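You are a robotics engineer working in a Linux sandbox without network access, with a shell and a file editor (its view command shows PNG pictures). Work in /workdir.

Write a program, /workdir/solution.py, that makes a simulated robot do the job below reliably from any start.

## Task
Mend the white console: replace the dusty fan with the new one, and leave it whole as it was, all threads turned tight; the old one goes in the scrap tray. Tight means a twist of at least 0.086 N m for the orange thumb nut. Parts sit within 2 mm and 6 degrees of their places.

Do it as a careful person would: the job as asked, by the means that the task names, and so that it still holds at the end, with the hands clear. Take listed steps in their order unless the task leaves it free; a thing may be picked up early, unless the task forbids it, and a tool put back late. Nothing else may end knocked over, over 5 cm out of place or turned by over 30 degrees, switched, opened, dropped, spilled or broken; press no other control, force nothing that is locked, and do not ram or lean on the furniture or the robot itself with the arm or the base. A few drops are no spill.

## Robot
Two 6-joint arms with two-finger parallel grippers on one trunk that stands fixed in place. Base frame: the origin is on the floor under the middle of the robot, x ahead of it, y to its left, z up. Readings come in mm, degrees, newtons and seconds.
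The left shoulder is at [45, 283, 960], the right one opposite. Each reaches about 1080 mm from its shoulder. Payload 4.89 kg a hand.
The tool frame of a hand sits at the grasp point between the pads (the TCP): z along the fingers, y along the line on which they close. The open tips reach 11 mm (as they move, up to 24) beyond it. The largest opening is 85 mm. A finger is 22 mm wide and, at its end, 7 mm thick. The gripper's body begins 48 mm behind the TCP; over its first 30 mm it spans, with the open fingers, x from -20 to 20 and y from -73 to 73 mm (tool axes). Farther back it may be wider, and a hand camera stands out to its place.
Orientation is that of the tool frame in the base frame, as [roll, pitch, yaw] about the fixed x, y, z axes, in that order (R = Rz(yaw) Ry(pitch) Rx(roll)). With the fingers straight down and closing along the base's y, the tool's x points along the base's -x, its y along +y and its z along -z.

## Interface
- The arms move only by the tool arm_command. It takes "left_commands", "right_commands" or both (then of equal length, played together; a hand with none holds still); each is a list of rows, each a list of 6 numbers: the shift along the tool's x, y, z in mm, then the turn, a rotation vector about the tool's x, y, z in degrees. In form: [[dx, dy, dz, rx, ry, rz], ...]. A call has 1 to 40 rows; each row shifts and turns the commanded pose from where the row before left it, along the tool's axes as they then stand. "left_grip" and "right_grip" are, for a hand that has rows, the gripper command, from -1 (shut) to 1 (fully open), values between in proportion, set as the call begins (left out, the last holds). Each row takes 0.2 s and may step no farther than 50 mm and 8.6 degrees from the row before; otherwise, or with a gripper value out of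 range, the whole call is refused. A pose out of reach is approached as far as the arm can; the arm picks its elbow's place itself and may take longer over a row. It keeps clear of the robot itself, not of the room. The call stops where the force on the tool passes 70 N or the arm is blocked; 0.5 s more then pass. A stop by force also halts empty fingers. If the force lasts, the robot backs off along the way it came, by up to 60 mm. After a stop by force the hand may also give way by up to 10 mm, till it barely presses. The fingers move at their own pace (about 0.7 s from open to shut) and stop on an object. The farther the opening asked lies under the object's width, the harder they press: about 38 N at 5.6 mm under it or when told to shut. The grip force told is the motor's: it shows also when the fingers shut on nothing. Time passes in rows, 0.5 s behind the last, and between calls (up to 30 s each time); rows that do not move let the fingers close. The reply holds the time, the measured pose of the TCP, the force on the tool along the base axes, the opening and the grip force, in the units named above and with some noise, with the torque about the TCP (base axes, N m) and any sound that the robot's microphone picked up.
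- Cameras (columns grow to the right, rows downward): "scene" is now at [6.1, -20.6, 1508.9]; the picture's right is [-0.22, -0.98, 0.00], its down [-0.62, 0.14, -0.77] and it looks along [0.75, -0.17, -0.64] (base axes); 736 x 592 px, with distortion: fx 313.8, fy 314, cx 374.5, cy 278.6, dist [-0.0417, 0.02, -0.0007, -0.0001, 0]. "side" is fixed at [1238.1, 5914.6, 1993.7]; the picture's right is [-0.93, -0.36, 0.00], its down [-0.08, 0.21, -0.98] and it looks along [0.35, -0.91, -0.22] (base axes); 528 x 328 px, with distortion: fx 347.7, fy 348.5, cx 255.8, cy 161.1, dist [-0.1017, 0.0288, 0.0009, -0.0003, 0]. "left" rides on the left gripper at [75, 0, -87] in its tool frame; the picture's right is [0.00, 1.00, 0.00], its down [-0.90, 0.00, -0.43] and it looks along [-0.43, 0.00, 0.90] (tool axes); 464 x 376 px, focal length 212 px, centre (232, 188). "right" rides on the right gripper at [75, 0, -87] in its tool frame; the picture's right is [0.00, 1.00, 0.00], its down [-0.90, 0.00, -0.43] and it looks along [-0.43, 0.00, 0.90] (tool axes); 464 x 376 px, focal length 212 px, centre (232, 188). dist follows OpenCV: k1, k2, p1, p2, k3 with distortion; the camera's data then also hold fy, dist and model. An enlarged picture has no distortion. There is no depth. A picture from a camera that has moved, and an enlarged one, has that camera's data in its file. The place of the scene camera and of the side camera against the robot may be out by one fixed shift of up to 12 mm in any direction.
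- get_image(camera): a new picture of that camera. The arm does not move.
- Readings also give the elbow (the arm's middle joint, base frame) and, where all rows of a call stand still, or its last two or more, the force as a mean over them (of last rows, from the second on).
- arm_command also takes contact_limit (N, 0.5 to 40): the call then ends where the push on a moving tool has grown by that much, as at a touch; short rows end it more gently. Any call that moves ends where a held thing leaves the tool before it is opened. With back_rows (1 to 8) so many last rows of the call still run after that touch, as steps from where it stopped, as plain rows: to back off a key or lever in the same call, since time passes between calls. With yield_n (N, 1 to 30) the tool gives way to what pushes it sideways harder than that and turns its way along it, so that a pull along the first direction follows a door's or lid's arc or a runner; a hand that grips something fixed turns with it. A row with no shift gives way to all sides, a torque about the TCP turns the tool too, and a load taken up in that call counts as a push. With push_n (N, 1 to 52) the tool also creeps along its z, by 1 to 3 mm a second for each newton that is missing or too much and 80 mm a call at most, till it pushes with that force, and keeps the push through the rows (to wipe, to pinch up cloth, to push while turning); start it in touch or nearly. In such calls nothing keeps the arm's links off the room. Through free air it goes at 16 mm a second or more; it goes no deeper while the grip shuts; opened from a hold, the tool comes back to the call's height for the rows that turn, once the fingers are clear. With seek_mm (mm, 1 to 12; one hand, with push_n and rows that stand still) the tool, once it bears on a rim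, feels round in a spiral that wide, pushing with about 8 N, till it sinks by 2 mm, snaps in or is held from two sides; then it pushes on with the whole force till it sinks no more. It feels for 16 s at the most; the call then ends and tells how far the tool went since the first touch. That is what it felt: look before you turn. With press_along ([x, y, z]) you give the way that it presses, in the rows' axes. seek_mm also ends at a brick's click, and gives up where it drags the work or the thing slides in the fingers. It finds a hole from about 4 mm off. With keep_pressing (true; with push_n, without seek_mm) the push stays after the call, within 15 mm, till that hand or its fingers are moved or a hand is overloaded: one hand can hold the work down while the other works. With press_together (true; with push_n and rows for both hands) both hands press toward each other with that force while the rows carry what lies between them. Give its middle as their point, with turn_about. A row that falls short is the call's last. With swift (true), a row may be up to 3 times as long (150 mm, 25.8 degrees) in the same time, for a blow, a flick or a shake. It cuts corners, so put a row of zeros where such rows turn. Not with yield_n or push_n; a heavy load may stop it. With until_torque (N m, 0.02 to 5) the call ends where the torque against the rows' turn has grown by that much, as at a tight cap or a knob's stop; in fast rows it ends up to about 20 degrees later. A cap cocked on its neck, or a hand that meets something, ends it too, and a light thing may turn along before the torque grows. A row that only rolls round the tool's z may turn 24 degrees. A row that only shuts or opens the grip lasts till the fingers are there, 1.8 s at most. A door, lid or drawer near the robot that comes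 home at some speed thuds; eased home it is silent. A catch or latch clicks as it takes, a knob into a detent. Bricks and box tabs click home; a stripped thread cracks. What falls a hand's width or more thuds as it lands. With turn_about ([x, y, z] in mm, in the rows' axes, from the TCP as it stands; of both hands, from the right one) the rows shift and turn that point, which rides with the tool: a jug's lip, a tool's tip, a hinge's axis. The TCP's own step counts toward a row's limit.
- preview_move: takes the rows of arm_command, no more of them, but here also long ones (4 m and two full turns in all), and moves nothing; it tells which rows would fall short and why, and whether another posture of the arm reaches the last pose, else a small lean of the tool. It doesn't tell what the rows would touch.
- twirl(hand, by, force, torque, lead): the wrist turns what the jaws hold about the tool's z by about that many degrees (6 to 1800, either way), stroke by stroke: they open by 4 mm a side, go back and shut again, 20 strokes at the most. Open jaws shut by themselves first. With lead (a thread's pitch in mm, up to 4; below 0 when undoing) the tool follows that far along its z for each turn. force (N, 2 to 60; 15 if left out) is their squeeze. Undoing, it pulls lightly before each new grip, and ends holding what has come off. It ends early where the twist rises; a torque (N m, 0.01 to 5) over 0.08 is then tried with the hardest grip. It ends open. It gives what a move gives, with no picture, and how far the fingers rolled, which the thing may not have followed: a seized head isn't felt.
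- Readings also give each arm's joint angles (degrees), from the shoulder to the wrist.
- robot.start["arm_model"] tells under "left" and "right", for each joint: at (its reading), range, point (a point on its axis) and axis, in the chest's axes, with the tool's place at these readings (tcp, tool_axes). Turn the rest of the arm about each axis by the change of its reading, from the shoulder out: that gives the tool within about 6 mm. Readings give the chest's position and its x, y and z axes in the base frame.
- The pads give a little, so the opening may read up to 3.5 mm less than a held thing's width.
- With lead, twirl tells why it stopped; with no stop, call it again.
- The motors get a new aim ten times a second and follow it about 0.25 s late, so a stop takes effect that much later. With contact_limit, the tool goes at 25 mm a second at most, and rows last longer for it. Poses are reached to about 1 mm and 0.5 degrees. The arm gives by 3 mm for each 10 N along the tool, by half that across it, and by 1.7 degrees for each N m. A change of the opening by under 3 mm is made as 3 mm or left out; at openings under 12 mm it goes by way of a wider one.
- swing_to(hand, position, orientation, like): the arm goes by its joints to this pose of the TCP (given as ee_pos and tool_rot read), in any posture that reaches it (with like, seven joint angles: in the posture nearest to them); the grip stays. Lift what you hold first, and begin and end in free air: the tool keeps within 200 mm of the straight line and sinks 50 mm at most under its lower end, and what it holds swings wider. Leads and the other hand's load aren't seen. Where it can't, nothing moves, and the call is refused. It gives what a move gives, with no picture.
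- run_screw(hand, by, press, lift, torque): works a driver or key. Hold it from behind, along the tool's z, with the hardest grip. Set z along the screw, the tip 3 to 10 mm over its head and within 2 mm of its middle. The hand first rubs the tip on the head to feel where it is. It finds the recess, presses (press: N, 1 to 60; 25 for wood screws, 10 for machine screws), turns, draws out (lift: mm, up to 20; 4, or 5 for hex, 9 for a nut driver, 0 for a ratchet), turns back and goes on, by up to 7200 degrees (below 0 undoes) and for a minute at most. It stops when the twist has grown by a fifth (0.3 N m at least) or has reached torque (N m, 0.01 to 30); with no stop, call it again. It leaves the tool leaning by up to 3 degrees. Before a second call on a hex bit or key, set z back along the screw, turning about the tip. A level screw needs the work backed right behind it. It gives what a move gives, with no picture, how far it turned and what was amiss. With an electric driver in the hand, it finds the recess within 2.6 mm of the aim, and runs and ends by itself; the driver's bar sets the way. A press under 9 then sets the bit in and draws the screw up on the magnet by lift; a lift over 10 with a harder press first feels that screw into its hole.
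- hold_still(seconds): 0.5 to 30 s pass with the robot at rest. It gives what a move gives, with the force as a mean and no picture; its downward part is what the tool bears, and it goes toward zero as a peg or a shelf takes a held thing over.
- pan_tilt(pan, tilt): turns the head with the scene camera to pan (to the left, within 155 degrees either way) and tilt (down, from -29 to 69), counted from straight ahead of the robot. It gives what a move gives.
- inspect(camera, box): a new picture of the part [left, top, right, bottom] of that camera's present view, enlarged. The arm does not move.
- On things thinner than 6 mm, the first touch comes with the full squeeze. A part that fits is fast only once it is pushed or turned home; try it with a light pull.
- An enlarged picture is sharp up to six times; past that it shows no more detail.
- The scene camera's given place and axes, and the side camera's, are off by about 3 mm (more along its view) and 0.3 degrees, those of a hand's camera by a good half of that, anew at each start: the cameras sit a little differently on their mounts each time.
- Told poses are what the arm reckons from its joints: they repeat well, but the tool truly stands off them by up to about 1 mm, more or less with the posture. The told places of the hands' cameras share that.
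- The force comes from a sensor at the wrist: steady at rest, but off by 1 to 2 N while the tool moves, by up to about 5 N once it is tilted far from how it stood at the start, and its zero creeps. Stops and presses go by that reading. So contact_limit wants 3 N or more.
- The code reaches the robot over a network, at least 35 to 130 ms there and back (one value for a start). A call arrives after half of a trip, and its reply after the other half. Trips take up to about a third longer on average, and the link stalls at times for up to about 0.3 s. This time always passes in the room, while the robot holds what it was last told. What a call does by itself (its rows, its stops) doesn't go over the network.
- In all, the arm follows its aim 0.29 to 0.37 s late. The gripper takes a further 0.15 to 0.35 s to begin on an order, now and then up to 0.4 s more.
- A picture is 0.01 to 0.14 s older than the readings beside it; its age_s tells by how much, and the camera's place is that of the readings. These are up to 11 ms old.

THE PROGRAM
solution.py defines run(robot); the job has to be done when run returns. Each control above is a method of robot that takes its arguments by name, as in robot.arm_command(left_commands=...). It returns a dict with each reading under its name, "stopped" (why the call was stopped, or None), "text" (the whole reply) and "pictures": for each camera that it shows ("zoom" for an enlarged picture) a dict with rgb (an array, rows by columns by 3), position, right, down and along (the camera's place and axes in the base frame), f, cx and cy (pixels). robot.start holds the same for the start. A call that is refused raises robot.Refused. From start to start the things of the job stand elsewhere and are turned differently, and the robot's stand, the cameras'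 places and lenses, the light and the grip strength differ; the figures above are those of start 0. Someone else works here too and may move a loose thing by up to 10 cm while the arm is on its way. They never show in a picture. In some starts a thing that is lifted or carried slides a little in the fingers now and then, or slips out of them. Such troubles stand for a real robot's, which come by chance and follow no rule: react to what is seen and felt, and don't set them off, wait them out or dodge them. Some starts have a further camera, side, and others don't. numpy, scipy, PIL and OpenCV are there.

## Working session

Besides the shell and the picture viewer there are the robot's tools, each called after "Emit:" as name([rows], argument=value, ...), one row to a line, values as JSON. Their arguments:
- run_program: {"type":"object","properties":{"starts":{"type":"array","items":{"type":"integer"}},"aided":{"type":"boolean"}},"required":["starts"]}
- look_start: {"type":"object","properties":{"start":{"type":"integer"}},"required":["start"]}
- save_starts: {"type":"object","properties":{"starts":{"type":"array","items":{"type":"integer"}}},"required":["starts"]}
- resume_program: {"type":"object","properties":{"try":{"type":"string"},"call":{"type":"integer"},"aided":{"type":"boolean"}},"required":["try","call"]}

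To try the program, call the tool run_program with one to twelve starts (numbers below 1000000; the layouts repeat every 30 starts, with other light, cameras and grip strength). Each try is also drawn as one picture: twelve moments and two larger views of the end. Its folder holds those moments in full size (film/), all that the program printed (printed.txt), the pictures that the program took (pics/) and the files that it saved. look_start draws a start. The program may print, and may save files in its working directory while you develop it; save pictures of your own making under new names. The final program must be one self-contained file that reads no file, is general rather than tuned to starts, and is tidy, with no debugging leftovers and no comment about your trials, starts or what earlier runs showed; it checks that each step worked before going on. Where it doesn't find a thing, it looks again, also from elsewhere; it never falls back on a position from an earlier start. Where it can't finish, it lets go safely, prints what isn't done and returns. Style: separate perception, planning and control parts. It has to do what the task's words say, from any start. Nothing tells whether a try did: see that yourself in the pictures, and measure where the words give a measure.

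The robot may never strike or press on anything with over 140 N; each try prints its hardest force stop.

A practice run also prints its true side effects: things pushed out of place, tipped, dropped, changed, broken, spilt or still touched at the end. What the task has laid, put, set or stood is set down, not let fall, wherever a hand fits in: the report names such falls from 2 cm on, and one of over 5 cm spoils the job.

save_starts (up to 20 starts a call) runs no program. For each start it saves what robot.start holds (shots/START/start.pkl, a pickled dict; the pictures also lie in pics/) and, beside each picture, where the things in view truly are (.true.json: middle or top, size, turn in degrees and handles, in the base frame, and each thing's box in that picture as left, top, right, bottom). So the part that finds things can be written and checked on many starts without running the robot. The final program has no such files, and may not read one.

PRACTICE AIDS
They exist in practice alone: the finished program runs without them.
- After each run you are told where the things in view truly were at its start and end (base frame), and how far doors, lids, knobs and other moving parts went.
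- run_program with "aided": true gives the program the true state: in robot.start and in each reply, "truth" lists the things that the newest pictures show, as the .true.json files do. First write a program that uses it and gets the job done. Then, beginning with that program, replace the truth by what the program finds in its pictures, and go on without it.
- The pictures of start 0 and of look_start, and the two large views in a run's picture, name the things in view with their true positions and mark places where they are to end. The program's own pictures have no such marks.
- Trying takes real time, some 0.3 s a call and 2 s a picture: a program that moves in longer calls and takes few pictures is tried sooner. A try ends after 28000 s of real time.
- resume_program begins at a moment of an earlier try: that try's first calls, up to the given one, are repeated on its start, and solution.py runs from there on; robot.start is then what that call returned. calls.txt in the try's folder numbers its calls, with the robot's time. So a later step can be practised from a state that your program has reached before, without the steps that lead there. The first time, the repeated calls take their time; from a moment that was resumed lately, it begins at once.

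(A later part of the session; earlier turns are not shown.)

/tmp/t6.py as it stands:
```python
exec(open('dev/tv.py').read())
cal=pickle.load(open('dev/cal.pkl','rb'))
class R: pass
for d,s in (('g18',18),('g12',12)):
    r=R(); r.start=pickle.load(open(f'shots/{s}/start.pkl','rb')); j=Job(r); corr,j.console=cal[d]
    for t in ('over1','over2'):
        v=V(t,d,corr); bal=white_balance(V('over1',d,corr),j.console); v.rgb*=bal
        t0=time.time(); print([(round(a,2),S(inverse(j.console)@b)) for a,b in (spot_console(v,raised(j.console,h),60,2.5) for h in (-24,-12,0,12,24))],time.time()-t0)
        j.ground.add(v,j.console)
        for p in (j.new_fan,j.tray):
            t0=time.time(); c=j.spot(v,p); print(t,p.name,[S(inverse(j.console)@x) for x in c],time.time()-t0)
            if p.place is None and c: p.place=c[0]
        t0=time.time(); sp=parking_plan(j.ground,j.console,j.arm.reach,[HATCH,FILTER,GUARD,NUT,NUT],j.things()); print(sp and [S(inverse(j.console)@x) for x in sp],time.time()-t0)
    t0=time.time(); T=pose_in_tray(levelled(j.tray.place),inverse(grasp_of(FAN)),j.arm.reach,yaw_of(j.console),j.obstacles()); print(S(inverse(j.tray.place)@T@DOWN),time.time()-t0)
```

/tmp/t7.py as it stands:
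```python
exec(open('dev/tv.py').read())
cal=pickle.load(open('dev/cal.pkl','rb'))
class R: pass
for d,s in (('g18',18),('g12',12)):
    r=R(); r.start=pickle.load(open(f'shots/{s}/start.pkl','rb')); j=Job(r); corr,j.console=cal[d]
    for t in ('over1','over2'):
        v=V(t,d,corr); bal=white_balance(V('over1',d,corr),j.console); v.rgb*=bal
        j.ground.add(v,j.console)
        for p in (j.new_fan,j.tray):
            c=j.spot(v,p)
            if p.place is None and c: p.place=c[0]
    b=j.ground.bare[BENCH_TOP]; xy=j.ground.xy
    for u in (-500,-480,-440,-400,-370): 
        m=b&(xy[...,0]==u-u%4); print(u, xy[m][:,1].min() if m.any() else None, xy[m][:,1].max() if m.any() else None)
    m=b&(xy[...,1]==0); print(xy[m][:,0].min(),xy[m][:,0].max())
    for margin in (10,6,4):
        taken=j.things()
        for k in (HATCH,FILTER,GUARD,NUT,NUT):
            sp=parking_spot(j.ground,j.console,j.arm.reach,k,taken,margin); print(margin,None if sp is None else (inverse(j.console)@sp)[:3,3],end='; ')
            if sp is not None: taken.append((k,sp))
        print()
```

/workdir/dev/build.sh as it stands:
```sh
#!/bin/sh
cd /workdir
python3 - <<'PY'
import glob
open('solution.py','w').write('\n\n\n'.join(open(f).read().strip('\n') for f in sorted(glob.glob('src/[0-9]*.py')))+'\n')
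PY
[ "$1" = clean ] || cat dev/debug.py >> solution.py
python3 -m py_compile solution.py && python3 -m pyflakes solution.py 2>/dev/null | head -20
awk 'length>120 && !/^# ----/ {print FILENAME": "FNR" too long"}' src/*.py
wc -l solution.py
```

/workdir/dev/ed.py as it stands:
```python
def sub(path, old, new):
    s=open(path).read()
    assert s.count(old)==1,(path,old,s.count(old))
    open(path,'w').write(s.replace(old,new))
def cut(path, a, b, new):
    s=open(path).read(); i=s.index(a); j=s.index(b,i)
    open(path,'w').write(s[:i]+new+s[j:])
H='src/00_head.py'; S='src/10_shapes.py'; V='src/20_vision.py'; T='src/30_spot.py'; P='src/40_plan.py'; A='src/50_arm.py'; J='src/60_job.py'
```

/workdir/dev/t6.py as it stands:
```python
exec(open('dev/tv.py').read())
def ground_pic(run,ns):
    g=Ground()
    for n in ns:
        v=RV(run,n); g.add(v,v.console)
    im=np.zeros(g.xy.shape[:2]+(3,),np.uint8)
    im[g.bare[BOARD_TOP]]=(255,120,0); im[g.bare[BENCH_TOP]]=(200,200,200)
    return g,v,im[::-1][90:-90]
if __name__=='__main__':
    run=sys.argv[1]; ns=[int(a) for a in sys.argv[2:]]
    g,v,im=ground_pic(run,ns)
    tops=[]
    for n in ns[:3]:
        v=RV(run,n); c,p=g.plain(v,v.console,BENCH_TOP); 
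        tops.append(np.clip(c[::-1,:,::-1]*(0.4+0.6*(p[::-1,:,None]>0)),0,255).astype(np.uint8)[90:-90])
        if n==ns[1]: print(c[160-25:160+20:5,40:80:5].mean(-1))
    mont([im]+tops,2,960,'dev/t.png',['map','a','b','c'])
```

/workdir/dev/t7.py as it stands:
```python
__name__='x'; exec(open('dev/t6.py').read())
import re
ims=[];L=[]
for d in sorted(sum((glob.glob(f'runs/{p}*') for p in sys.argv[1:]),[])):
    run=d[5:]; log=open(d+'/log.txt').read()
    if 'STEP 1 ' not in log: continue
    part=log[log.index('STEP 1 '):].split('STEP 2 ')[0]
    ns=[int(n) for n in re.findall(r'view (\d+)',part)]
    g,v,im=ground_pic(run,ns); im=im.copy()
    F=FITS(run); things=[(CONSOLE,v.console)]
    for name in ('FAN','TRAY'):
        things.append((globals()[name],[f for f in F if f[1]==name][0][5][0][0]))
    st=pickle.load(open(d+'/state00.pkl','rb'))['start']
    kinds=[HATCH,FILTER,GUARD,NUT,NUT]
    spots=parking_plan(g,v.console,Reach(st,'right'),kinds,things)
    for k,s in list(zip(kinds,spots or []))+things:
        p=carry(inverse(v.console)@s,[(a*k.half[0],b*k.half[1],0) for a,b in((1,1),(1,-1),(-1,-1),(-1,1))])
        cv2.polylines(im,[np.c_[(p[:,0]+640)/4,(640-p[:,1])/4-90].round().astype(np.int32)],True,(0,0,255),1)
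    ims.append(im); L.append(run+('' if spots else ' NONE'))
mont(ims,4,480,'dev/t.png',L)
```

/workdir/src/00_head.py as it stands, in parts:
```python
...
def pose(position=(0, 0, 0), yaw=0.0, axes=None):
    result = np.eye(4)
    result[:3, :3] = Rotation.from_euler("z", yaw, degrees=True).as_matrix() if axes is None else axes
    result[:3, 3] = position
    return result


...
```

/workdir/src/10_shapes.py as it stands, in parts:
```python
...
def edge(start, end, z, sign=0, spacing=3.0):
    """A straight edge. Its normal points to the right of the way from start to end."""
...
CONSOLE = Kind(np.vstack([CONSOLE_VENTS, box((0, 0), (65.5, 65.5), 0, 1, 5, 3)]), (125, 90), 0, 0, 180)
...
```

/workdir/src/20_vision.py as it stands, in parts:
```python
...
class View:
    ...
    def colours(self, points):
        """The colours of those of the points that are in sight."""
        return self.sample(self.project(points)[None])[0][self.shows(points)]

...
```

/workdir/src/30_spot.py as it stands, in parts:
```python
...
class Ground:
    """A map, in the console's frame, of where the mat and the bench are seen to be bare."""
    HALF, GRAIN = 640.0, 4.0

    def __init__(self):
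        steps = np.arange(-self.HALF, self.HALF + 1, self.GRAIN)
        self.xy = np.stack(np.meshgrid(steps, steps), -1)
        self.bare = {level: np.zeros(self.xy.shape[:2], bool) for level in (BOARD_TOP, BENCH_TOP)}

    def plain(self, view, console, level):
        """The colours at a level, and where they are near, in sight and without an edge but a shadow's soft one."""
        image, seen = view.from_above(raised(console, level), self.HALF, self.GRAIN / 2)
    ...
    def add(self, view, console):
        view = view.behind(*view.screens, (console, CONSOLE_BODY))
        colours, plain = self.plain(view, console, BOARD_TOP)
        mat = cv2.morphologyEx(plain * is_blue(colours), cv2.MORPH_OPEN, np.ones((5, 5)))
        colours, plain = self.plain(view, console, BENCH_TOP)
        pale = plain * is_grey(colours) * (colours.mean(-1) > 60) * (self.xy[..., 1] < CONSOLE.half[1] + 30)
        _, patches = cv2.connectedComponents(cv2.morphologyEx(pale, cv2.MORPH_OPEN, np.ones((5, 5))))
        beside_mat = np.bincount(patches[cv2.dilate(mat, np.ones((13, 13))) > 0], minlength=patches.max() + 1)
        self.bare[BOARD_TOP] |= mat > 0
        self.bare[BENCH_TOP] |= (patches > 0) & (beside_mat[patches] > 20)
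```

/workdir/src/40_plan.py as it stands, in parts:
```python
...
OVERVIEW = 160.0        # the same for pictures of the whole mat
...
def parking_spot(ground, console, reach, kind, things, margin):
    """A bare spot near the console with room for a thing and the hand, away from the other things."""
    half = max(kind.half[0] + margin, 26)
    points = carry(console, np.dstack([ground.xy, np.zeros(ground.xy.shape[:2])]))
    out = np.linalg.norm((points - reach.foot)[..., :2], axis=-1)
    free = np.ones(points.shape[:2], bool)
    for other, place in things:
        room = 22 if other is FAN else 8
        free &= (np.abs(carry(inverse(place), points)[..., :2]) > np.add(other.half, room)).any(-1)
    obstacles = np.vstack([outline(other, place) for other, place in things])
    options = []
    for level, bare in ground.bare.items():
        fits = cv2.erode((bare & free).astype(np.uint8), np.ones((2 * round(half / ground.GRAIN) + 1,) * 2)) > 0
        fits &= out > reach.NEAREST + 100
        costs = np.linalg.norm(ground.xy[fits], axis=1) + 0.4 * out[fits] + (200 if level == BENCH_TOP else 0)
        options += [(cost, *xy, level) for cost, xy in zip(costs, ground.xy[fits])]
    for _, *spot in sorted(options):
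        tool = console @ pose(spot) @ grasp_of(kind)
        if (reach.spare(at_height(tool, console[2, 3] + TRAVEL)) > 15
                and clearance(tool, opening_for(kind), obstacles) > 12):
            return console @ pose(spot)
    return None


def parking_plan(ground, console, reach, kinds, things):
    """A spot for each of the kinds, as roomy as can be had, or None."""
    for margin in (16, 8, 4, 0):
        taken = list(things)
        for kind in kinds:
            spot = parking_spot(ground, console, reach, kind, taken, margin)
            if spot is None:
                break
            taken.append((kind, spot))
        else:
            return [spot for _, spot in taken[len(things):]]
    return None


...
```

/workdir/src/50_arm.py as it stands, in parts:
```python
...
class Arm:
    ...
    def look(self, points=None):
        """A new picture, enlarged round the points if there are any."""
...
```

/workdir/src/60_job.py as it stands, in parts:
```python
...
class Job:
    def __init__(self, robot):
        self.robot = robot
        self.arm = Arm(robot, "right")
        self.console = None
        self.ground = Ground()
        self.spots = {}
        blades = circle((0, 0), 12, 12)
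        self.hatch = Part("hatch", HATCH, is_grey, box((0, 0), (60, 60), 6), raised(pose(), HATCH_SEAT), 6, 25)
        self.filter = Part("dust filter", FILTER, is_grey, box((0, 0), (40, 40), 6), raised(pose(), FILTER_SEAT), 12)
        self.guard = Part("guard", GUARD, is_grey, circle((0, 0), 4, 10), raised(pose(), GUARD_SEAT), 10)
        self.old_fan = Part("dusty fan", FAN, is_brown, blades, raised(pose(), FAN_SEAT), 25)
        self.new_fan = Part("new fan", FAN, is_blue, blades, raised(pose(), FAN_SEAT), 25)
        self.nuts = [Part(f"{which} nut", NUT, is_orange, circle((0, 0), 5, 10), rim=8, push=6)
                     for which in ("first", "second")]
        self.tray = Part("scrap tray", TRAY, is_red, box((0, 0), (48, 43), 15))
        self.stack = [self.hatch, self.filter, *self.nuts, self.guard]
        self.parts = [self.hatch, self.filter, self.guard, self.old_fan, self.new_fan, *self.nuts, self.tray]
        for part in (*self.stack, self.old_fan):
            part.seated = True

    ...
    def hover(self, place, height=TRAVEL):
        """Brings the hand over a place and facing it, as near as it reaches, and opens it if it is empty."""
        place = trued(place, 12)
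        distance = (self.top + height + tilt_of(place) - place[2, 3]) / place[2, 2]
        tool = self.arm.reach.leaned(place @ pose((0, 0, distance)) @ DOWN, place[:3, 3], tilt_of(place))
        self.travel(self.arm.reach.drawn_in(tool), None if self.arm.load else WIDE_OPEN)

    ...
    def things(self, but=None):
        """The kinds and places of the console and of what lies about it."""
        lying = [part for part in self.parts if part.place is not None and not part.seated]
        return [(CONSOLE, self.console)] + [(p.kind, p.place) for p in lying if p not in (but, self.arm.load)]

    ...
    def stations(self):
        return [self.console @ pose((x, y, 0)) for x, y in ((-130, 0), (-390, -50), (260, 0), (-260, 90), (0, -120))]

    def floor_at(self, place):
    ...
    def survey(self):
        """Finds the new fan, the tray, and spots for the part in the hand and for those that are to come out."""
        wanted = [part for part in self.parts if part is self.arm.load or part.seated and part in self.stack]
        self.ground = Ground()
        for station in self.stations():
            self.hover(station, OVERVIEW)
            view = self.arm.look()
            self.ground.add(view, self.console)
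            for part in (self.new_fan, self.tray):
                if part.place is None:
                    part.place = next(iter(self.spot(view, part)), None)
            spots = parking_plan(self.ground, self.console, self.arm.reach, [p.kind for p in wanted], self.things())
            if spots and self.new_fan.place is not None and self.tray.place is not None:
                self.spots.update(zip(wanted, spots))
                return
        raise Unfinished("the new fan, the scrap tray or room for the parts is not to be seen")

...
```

View /workdir/dev/t.png

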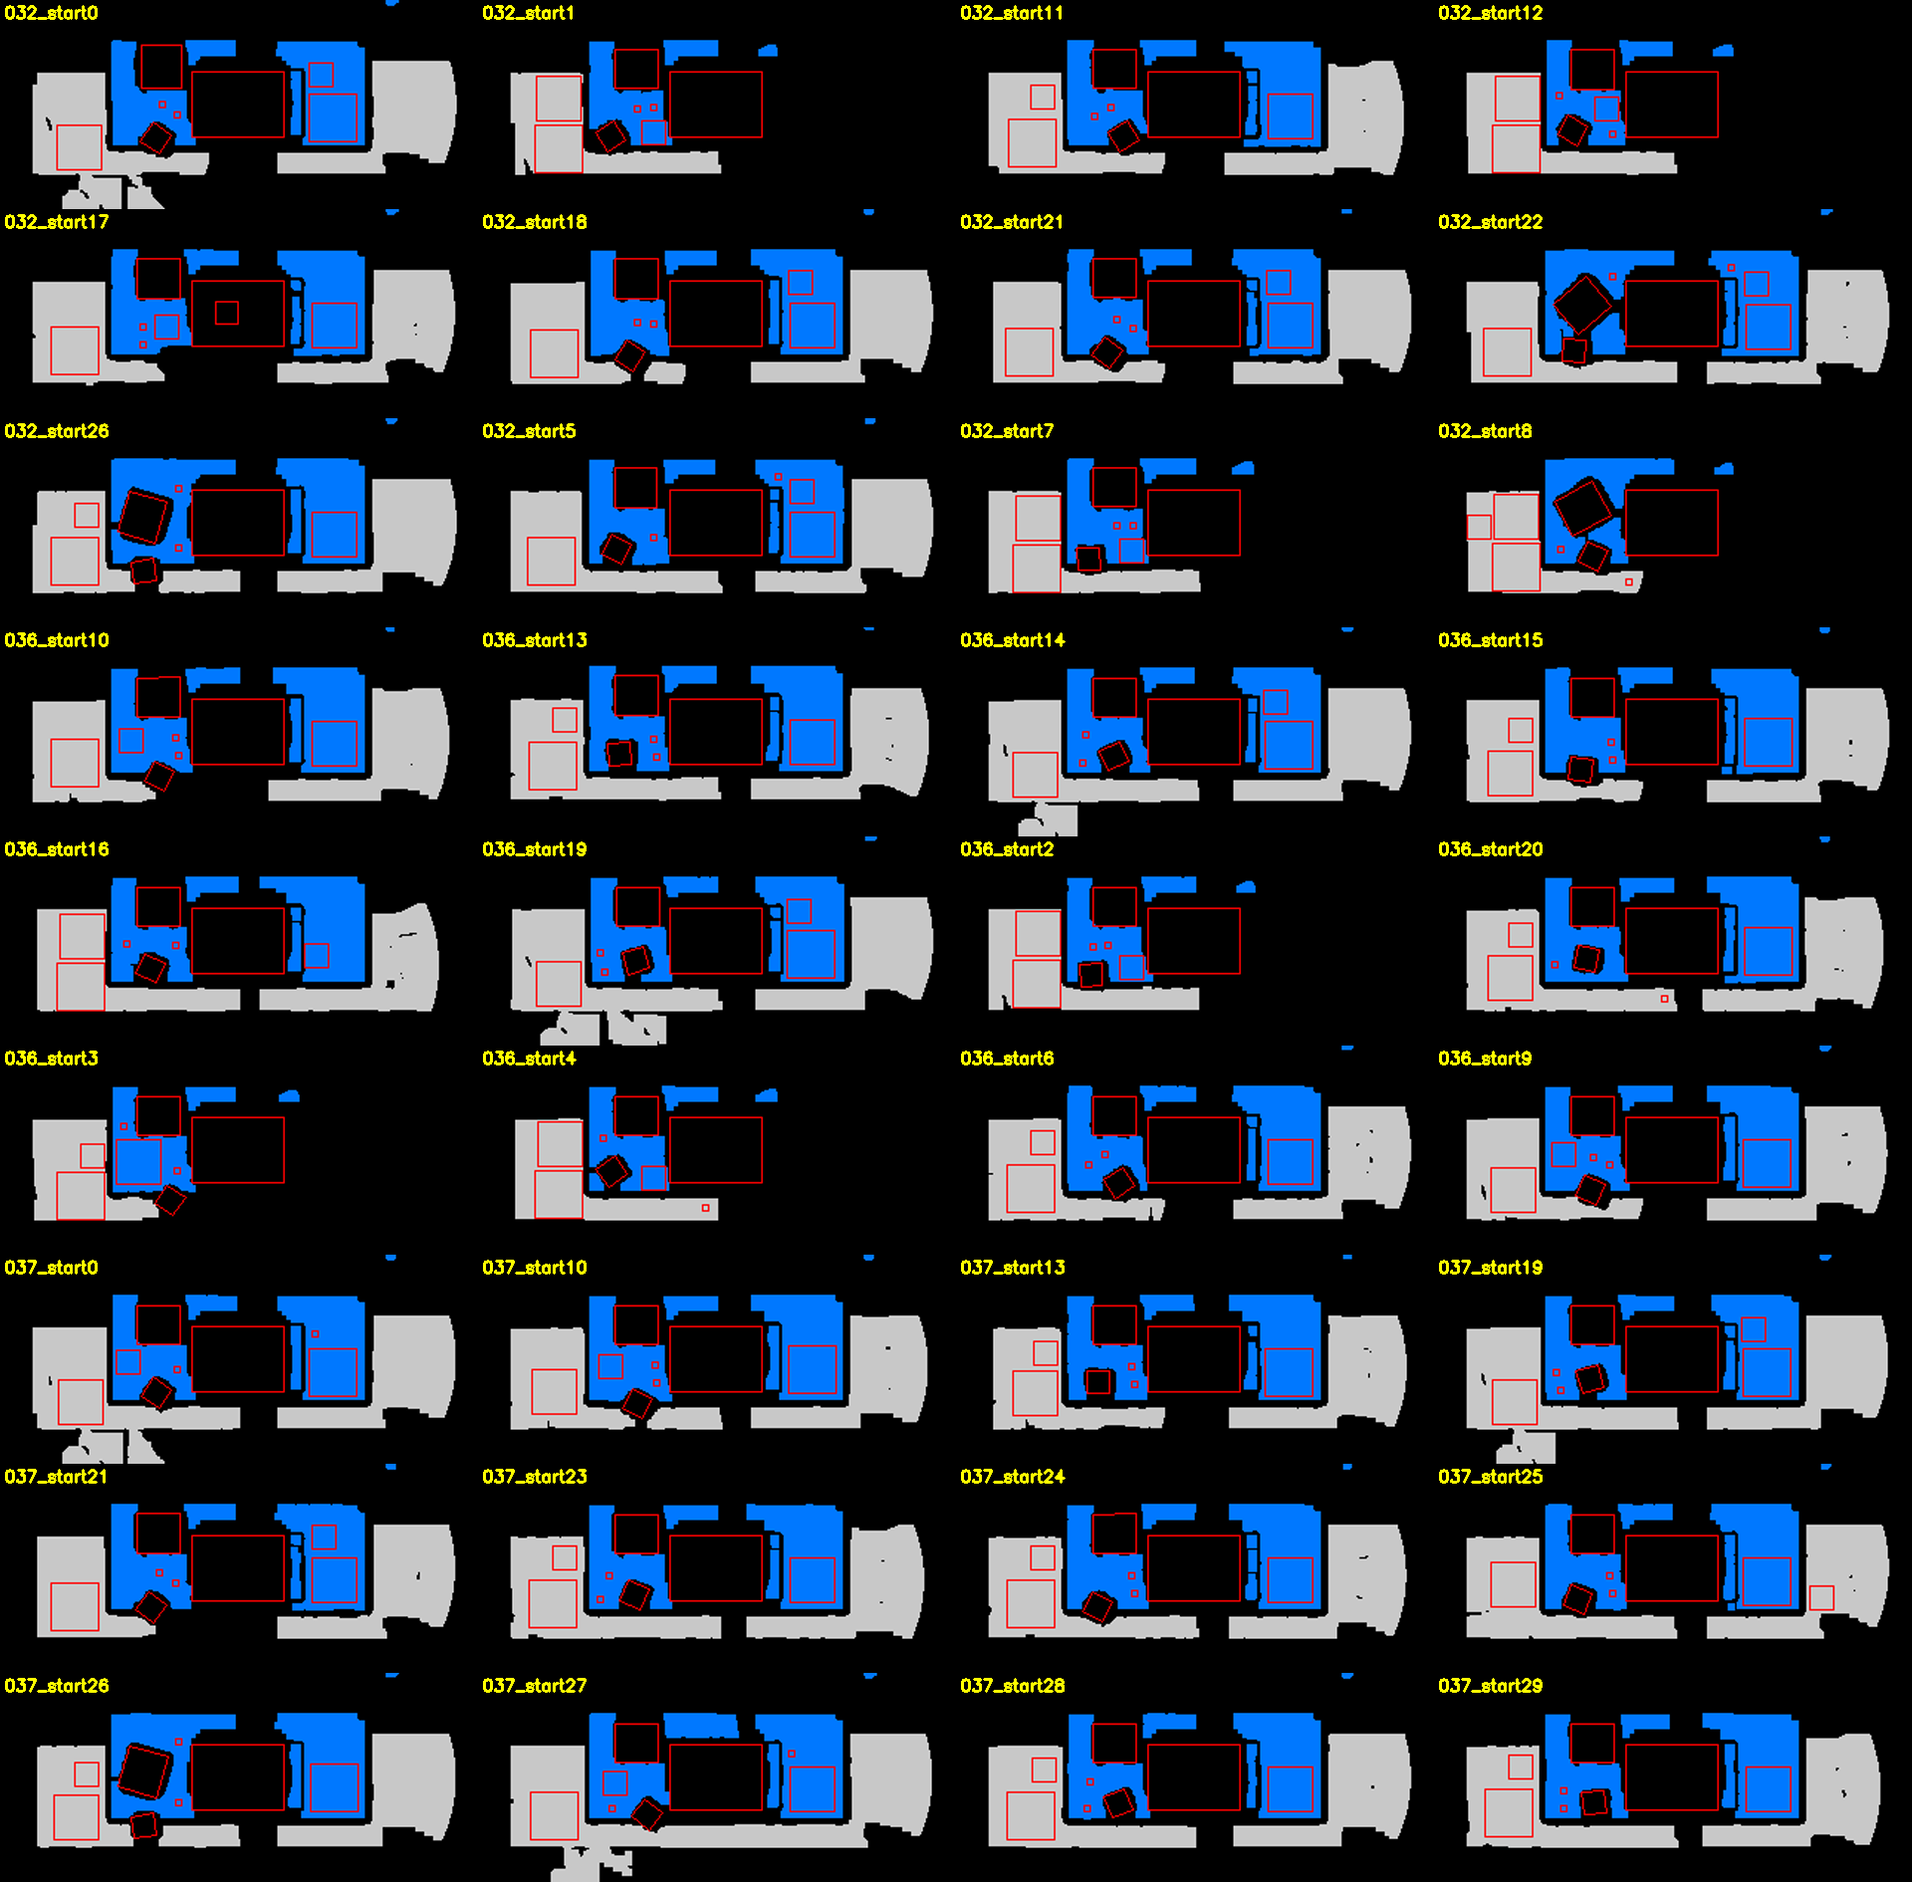

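```bash
cd /workdir && cat > /tmp/e.py <<'E'
exec(open('dev/ed.py').read())
sub(T,"(colours.mean(-1) > 60) * (self.xy[..., 1] < CONSOLE.half[1] + 30)","(colours.mean(-1) > 60) * (self.xy[..., 1] < self.BACK)")
sub(T,"    HALF, GRAIN = 640.0, 4.0\n","    HALF, GRAIN = 700.0, 4.0\n    FRONT, BACK = -190.0, 120.0     # the bench is used no farther than this from the console's middle line\n")
sub(P,'''    """A bare spot near the console with room for a thing and the hand, away from the other things."""''','''    """A bare spot near the console with room for a thing and the hand, away from the rest and the bench's edge."""''')
sub(P,"    free = np.ones(points.shape[:2], bool)\n","    free = ground.xy[..., 1] > ground.FRONT + 4 * margin\n")
sub(P,'''def parking_plan(ground, console, reach, kinds, things):
    """A spot for each of the kinds, as roomy as can be had, or None."""
    for margin in (16, 8, 4, 0):
''','''def parking_plan(ground, console, reach, kinds, things, least_margin):
    """A spot for each of the kinds, as roomy as can be had, or None."""
    for margin in range(16, least_margin - 1, -4):
''')
sub(J,"        return [self.console @ pose((x, y, 0)) for x, y in ((-130, 0), (-390, -50), (260, 0), (-260, 90), (0, -120))]\n",
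"""        offsets = (-130, 0), (-390, -50), (260, 0), (-500, 0), (-260, 90), (0, -120)
        return [self.console @ pose((x, y, 0)) for x, y in offsets]
""")
sub(J,'''        self.ground = Ground()
        for station in self.stations():
            self.hover(station, OVERVIEW)
            view = self.arm.look()
            self.ground.add(view, self.console)
''','''        ground = Ground()
        for station, margin in zip(self.stations(), (8, 8, 8, 8, 4, 0)):
            self.hover(station, OVERVIEW)
            view = self.arm.look()
            ground.add(view, self.console)
''')
sub(J,"            spots = parking_plan(self.ground, self.console, self.arm.reach, [p.kind for p in wanted], self.things())","            spots = parking_plan(ground, self.console, self.arm.reach, [p.kind for p in wanted], self.things(), margin)")
sub(J,"        self.ground = Ground()\n","")
sub('dev/t7.py',"kinds,things)","kinds,things,8)")
sub('dev/t7.py',"(p[:,0]+640)/4,(640-p[:,1])/4-90","(p[:,0]+700)/4,(700-p[:,1])/4-105")
sub('dev/t6.py',"return g,v,im[::-1][90:-90]","return g,v,im[::-1][105:-105]")
E
python3 /tmp/e.py; dev/build.sh; python3 dev/t7.py 032 036 037; grep -h "white console" runs/036_start16/log.txt | head -1
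```

```text
1656 solution.py
      TRUE white console [817. -74. 750.] y-45.00 t0.00 tilt 0 {}
```

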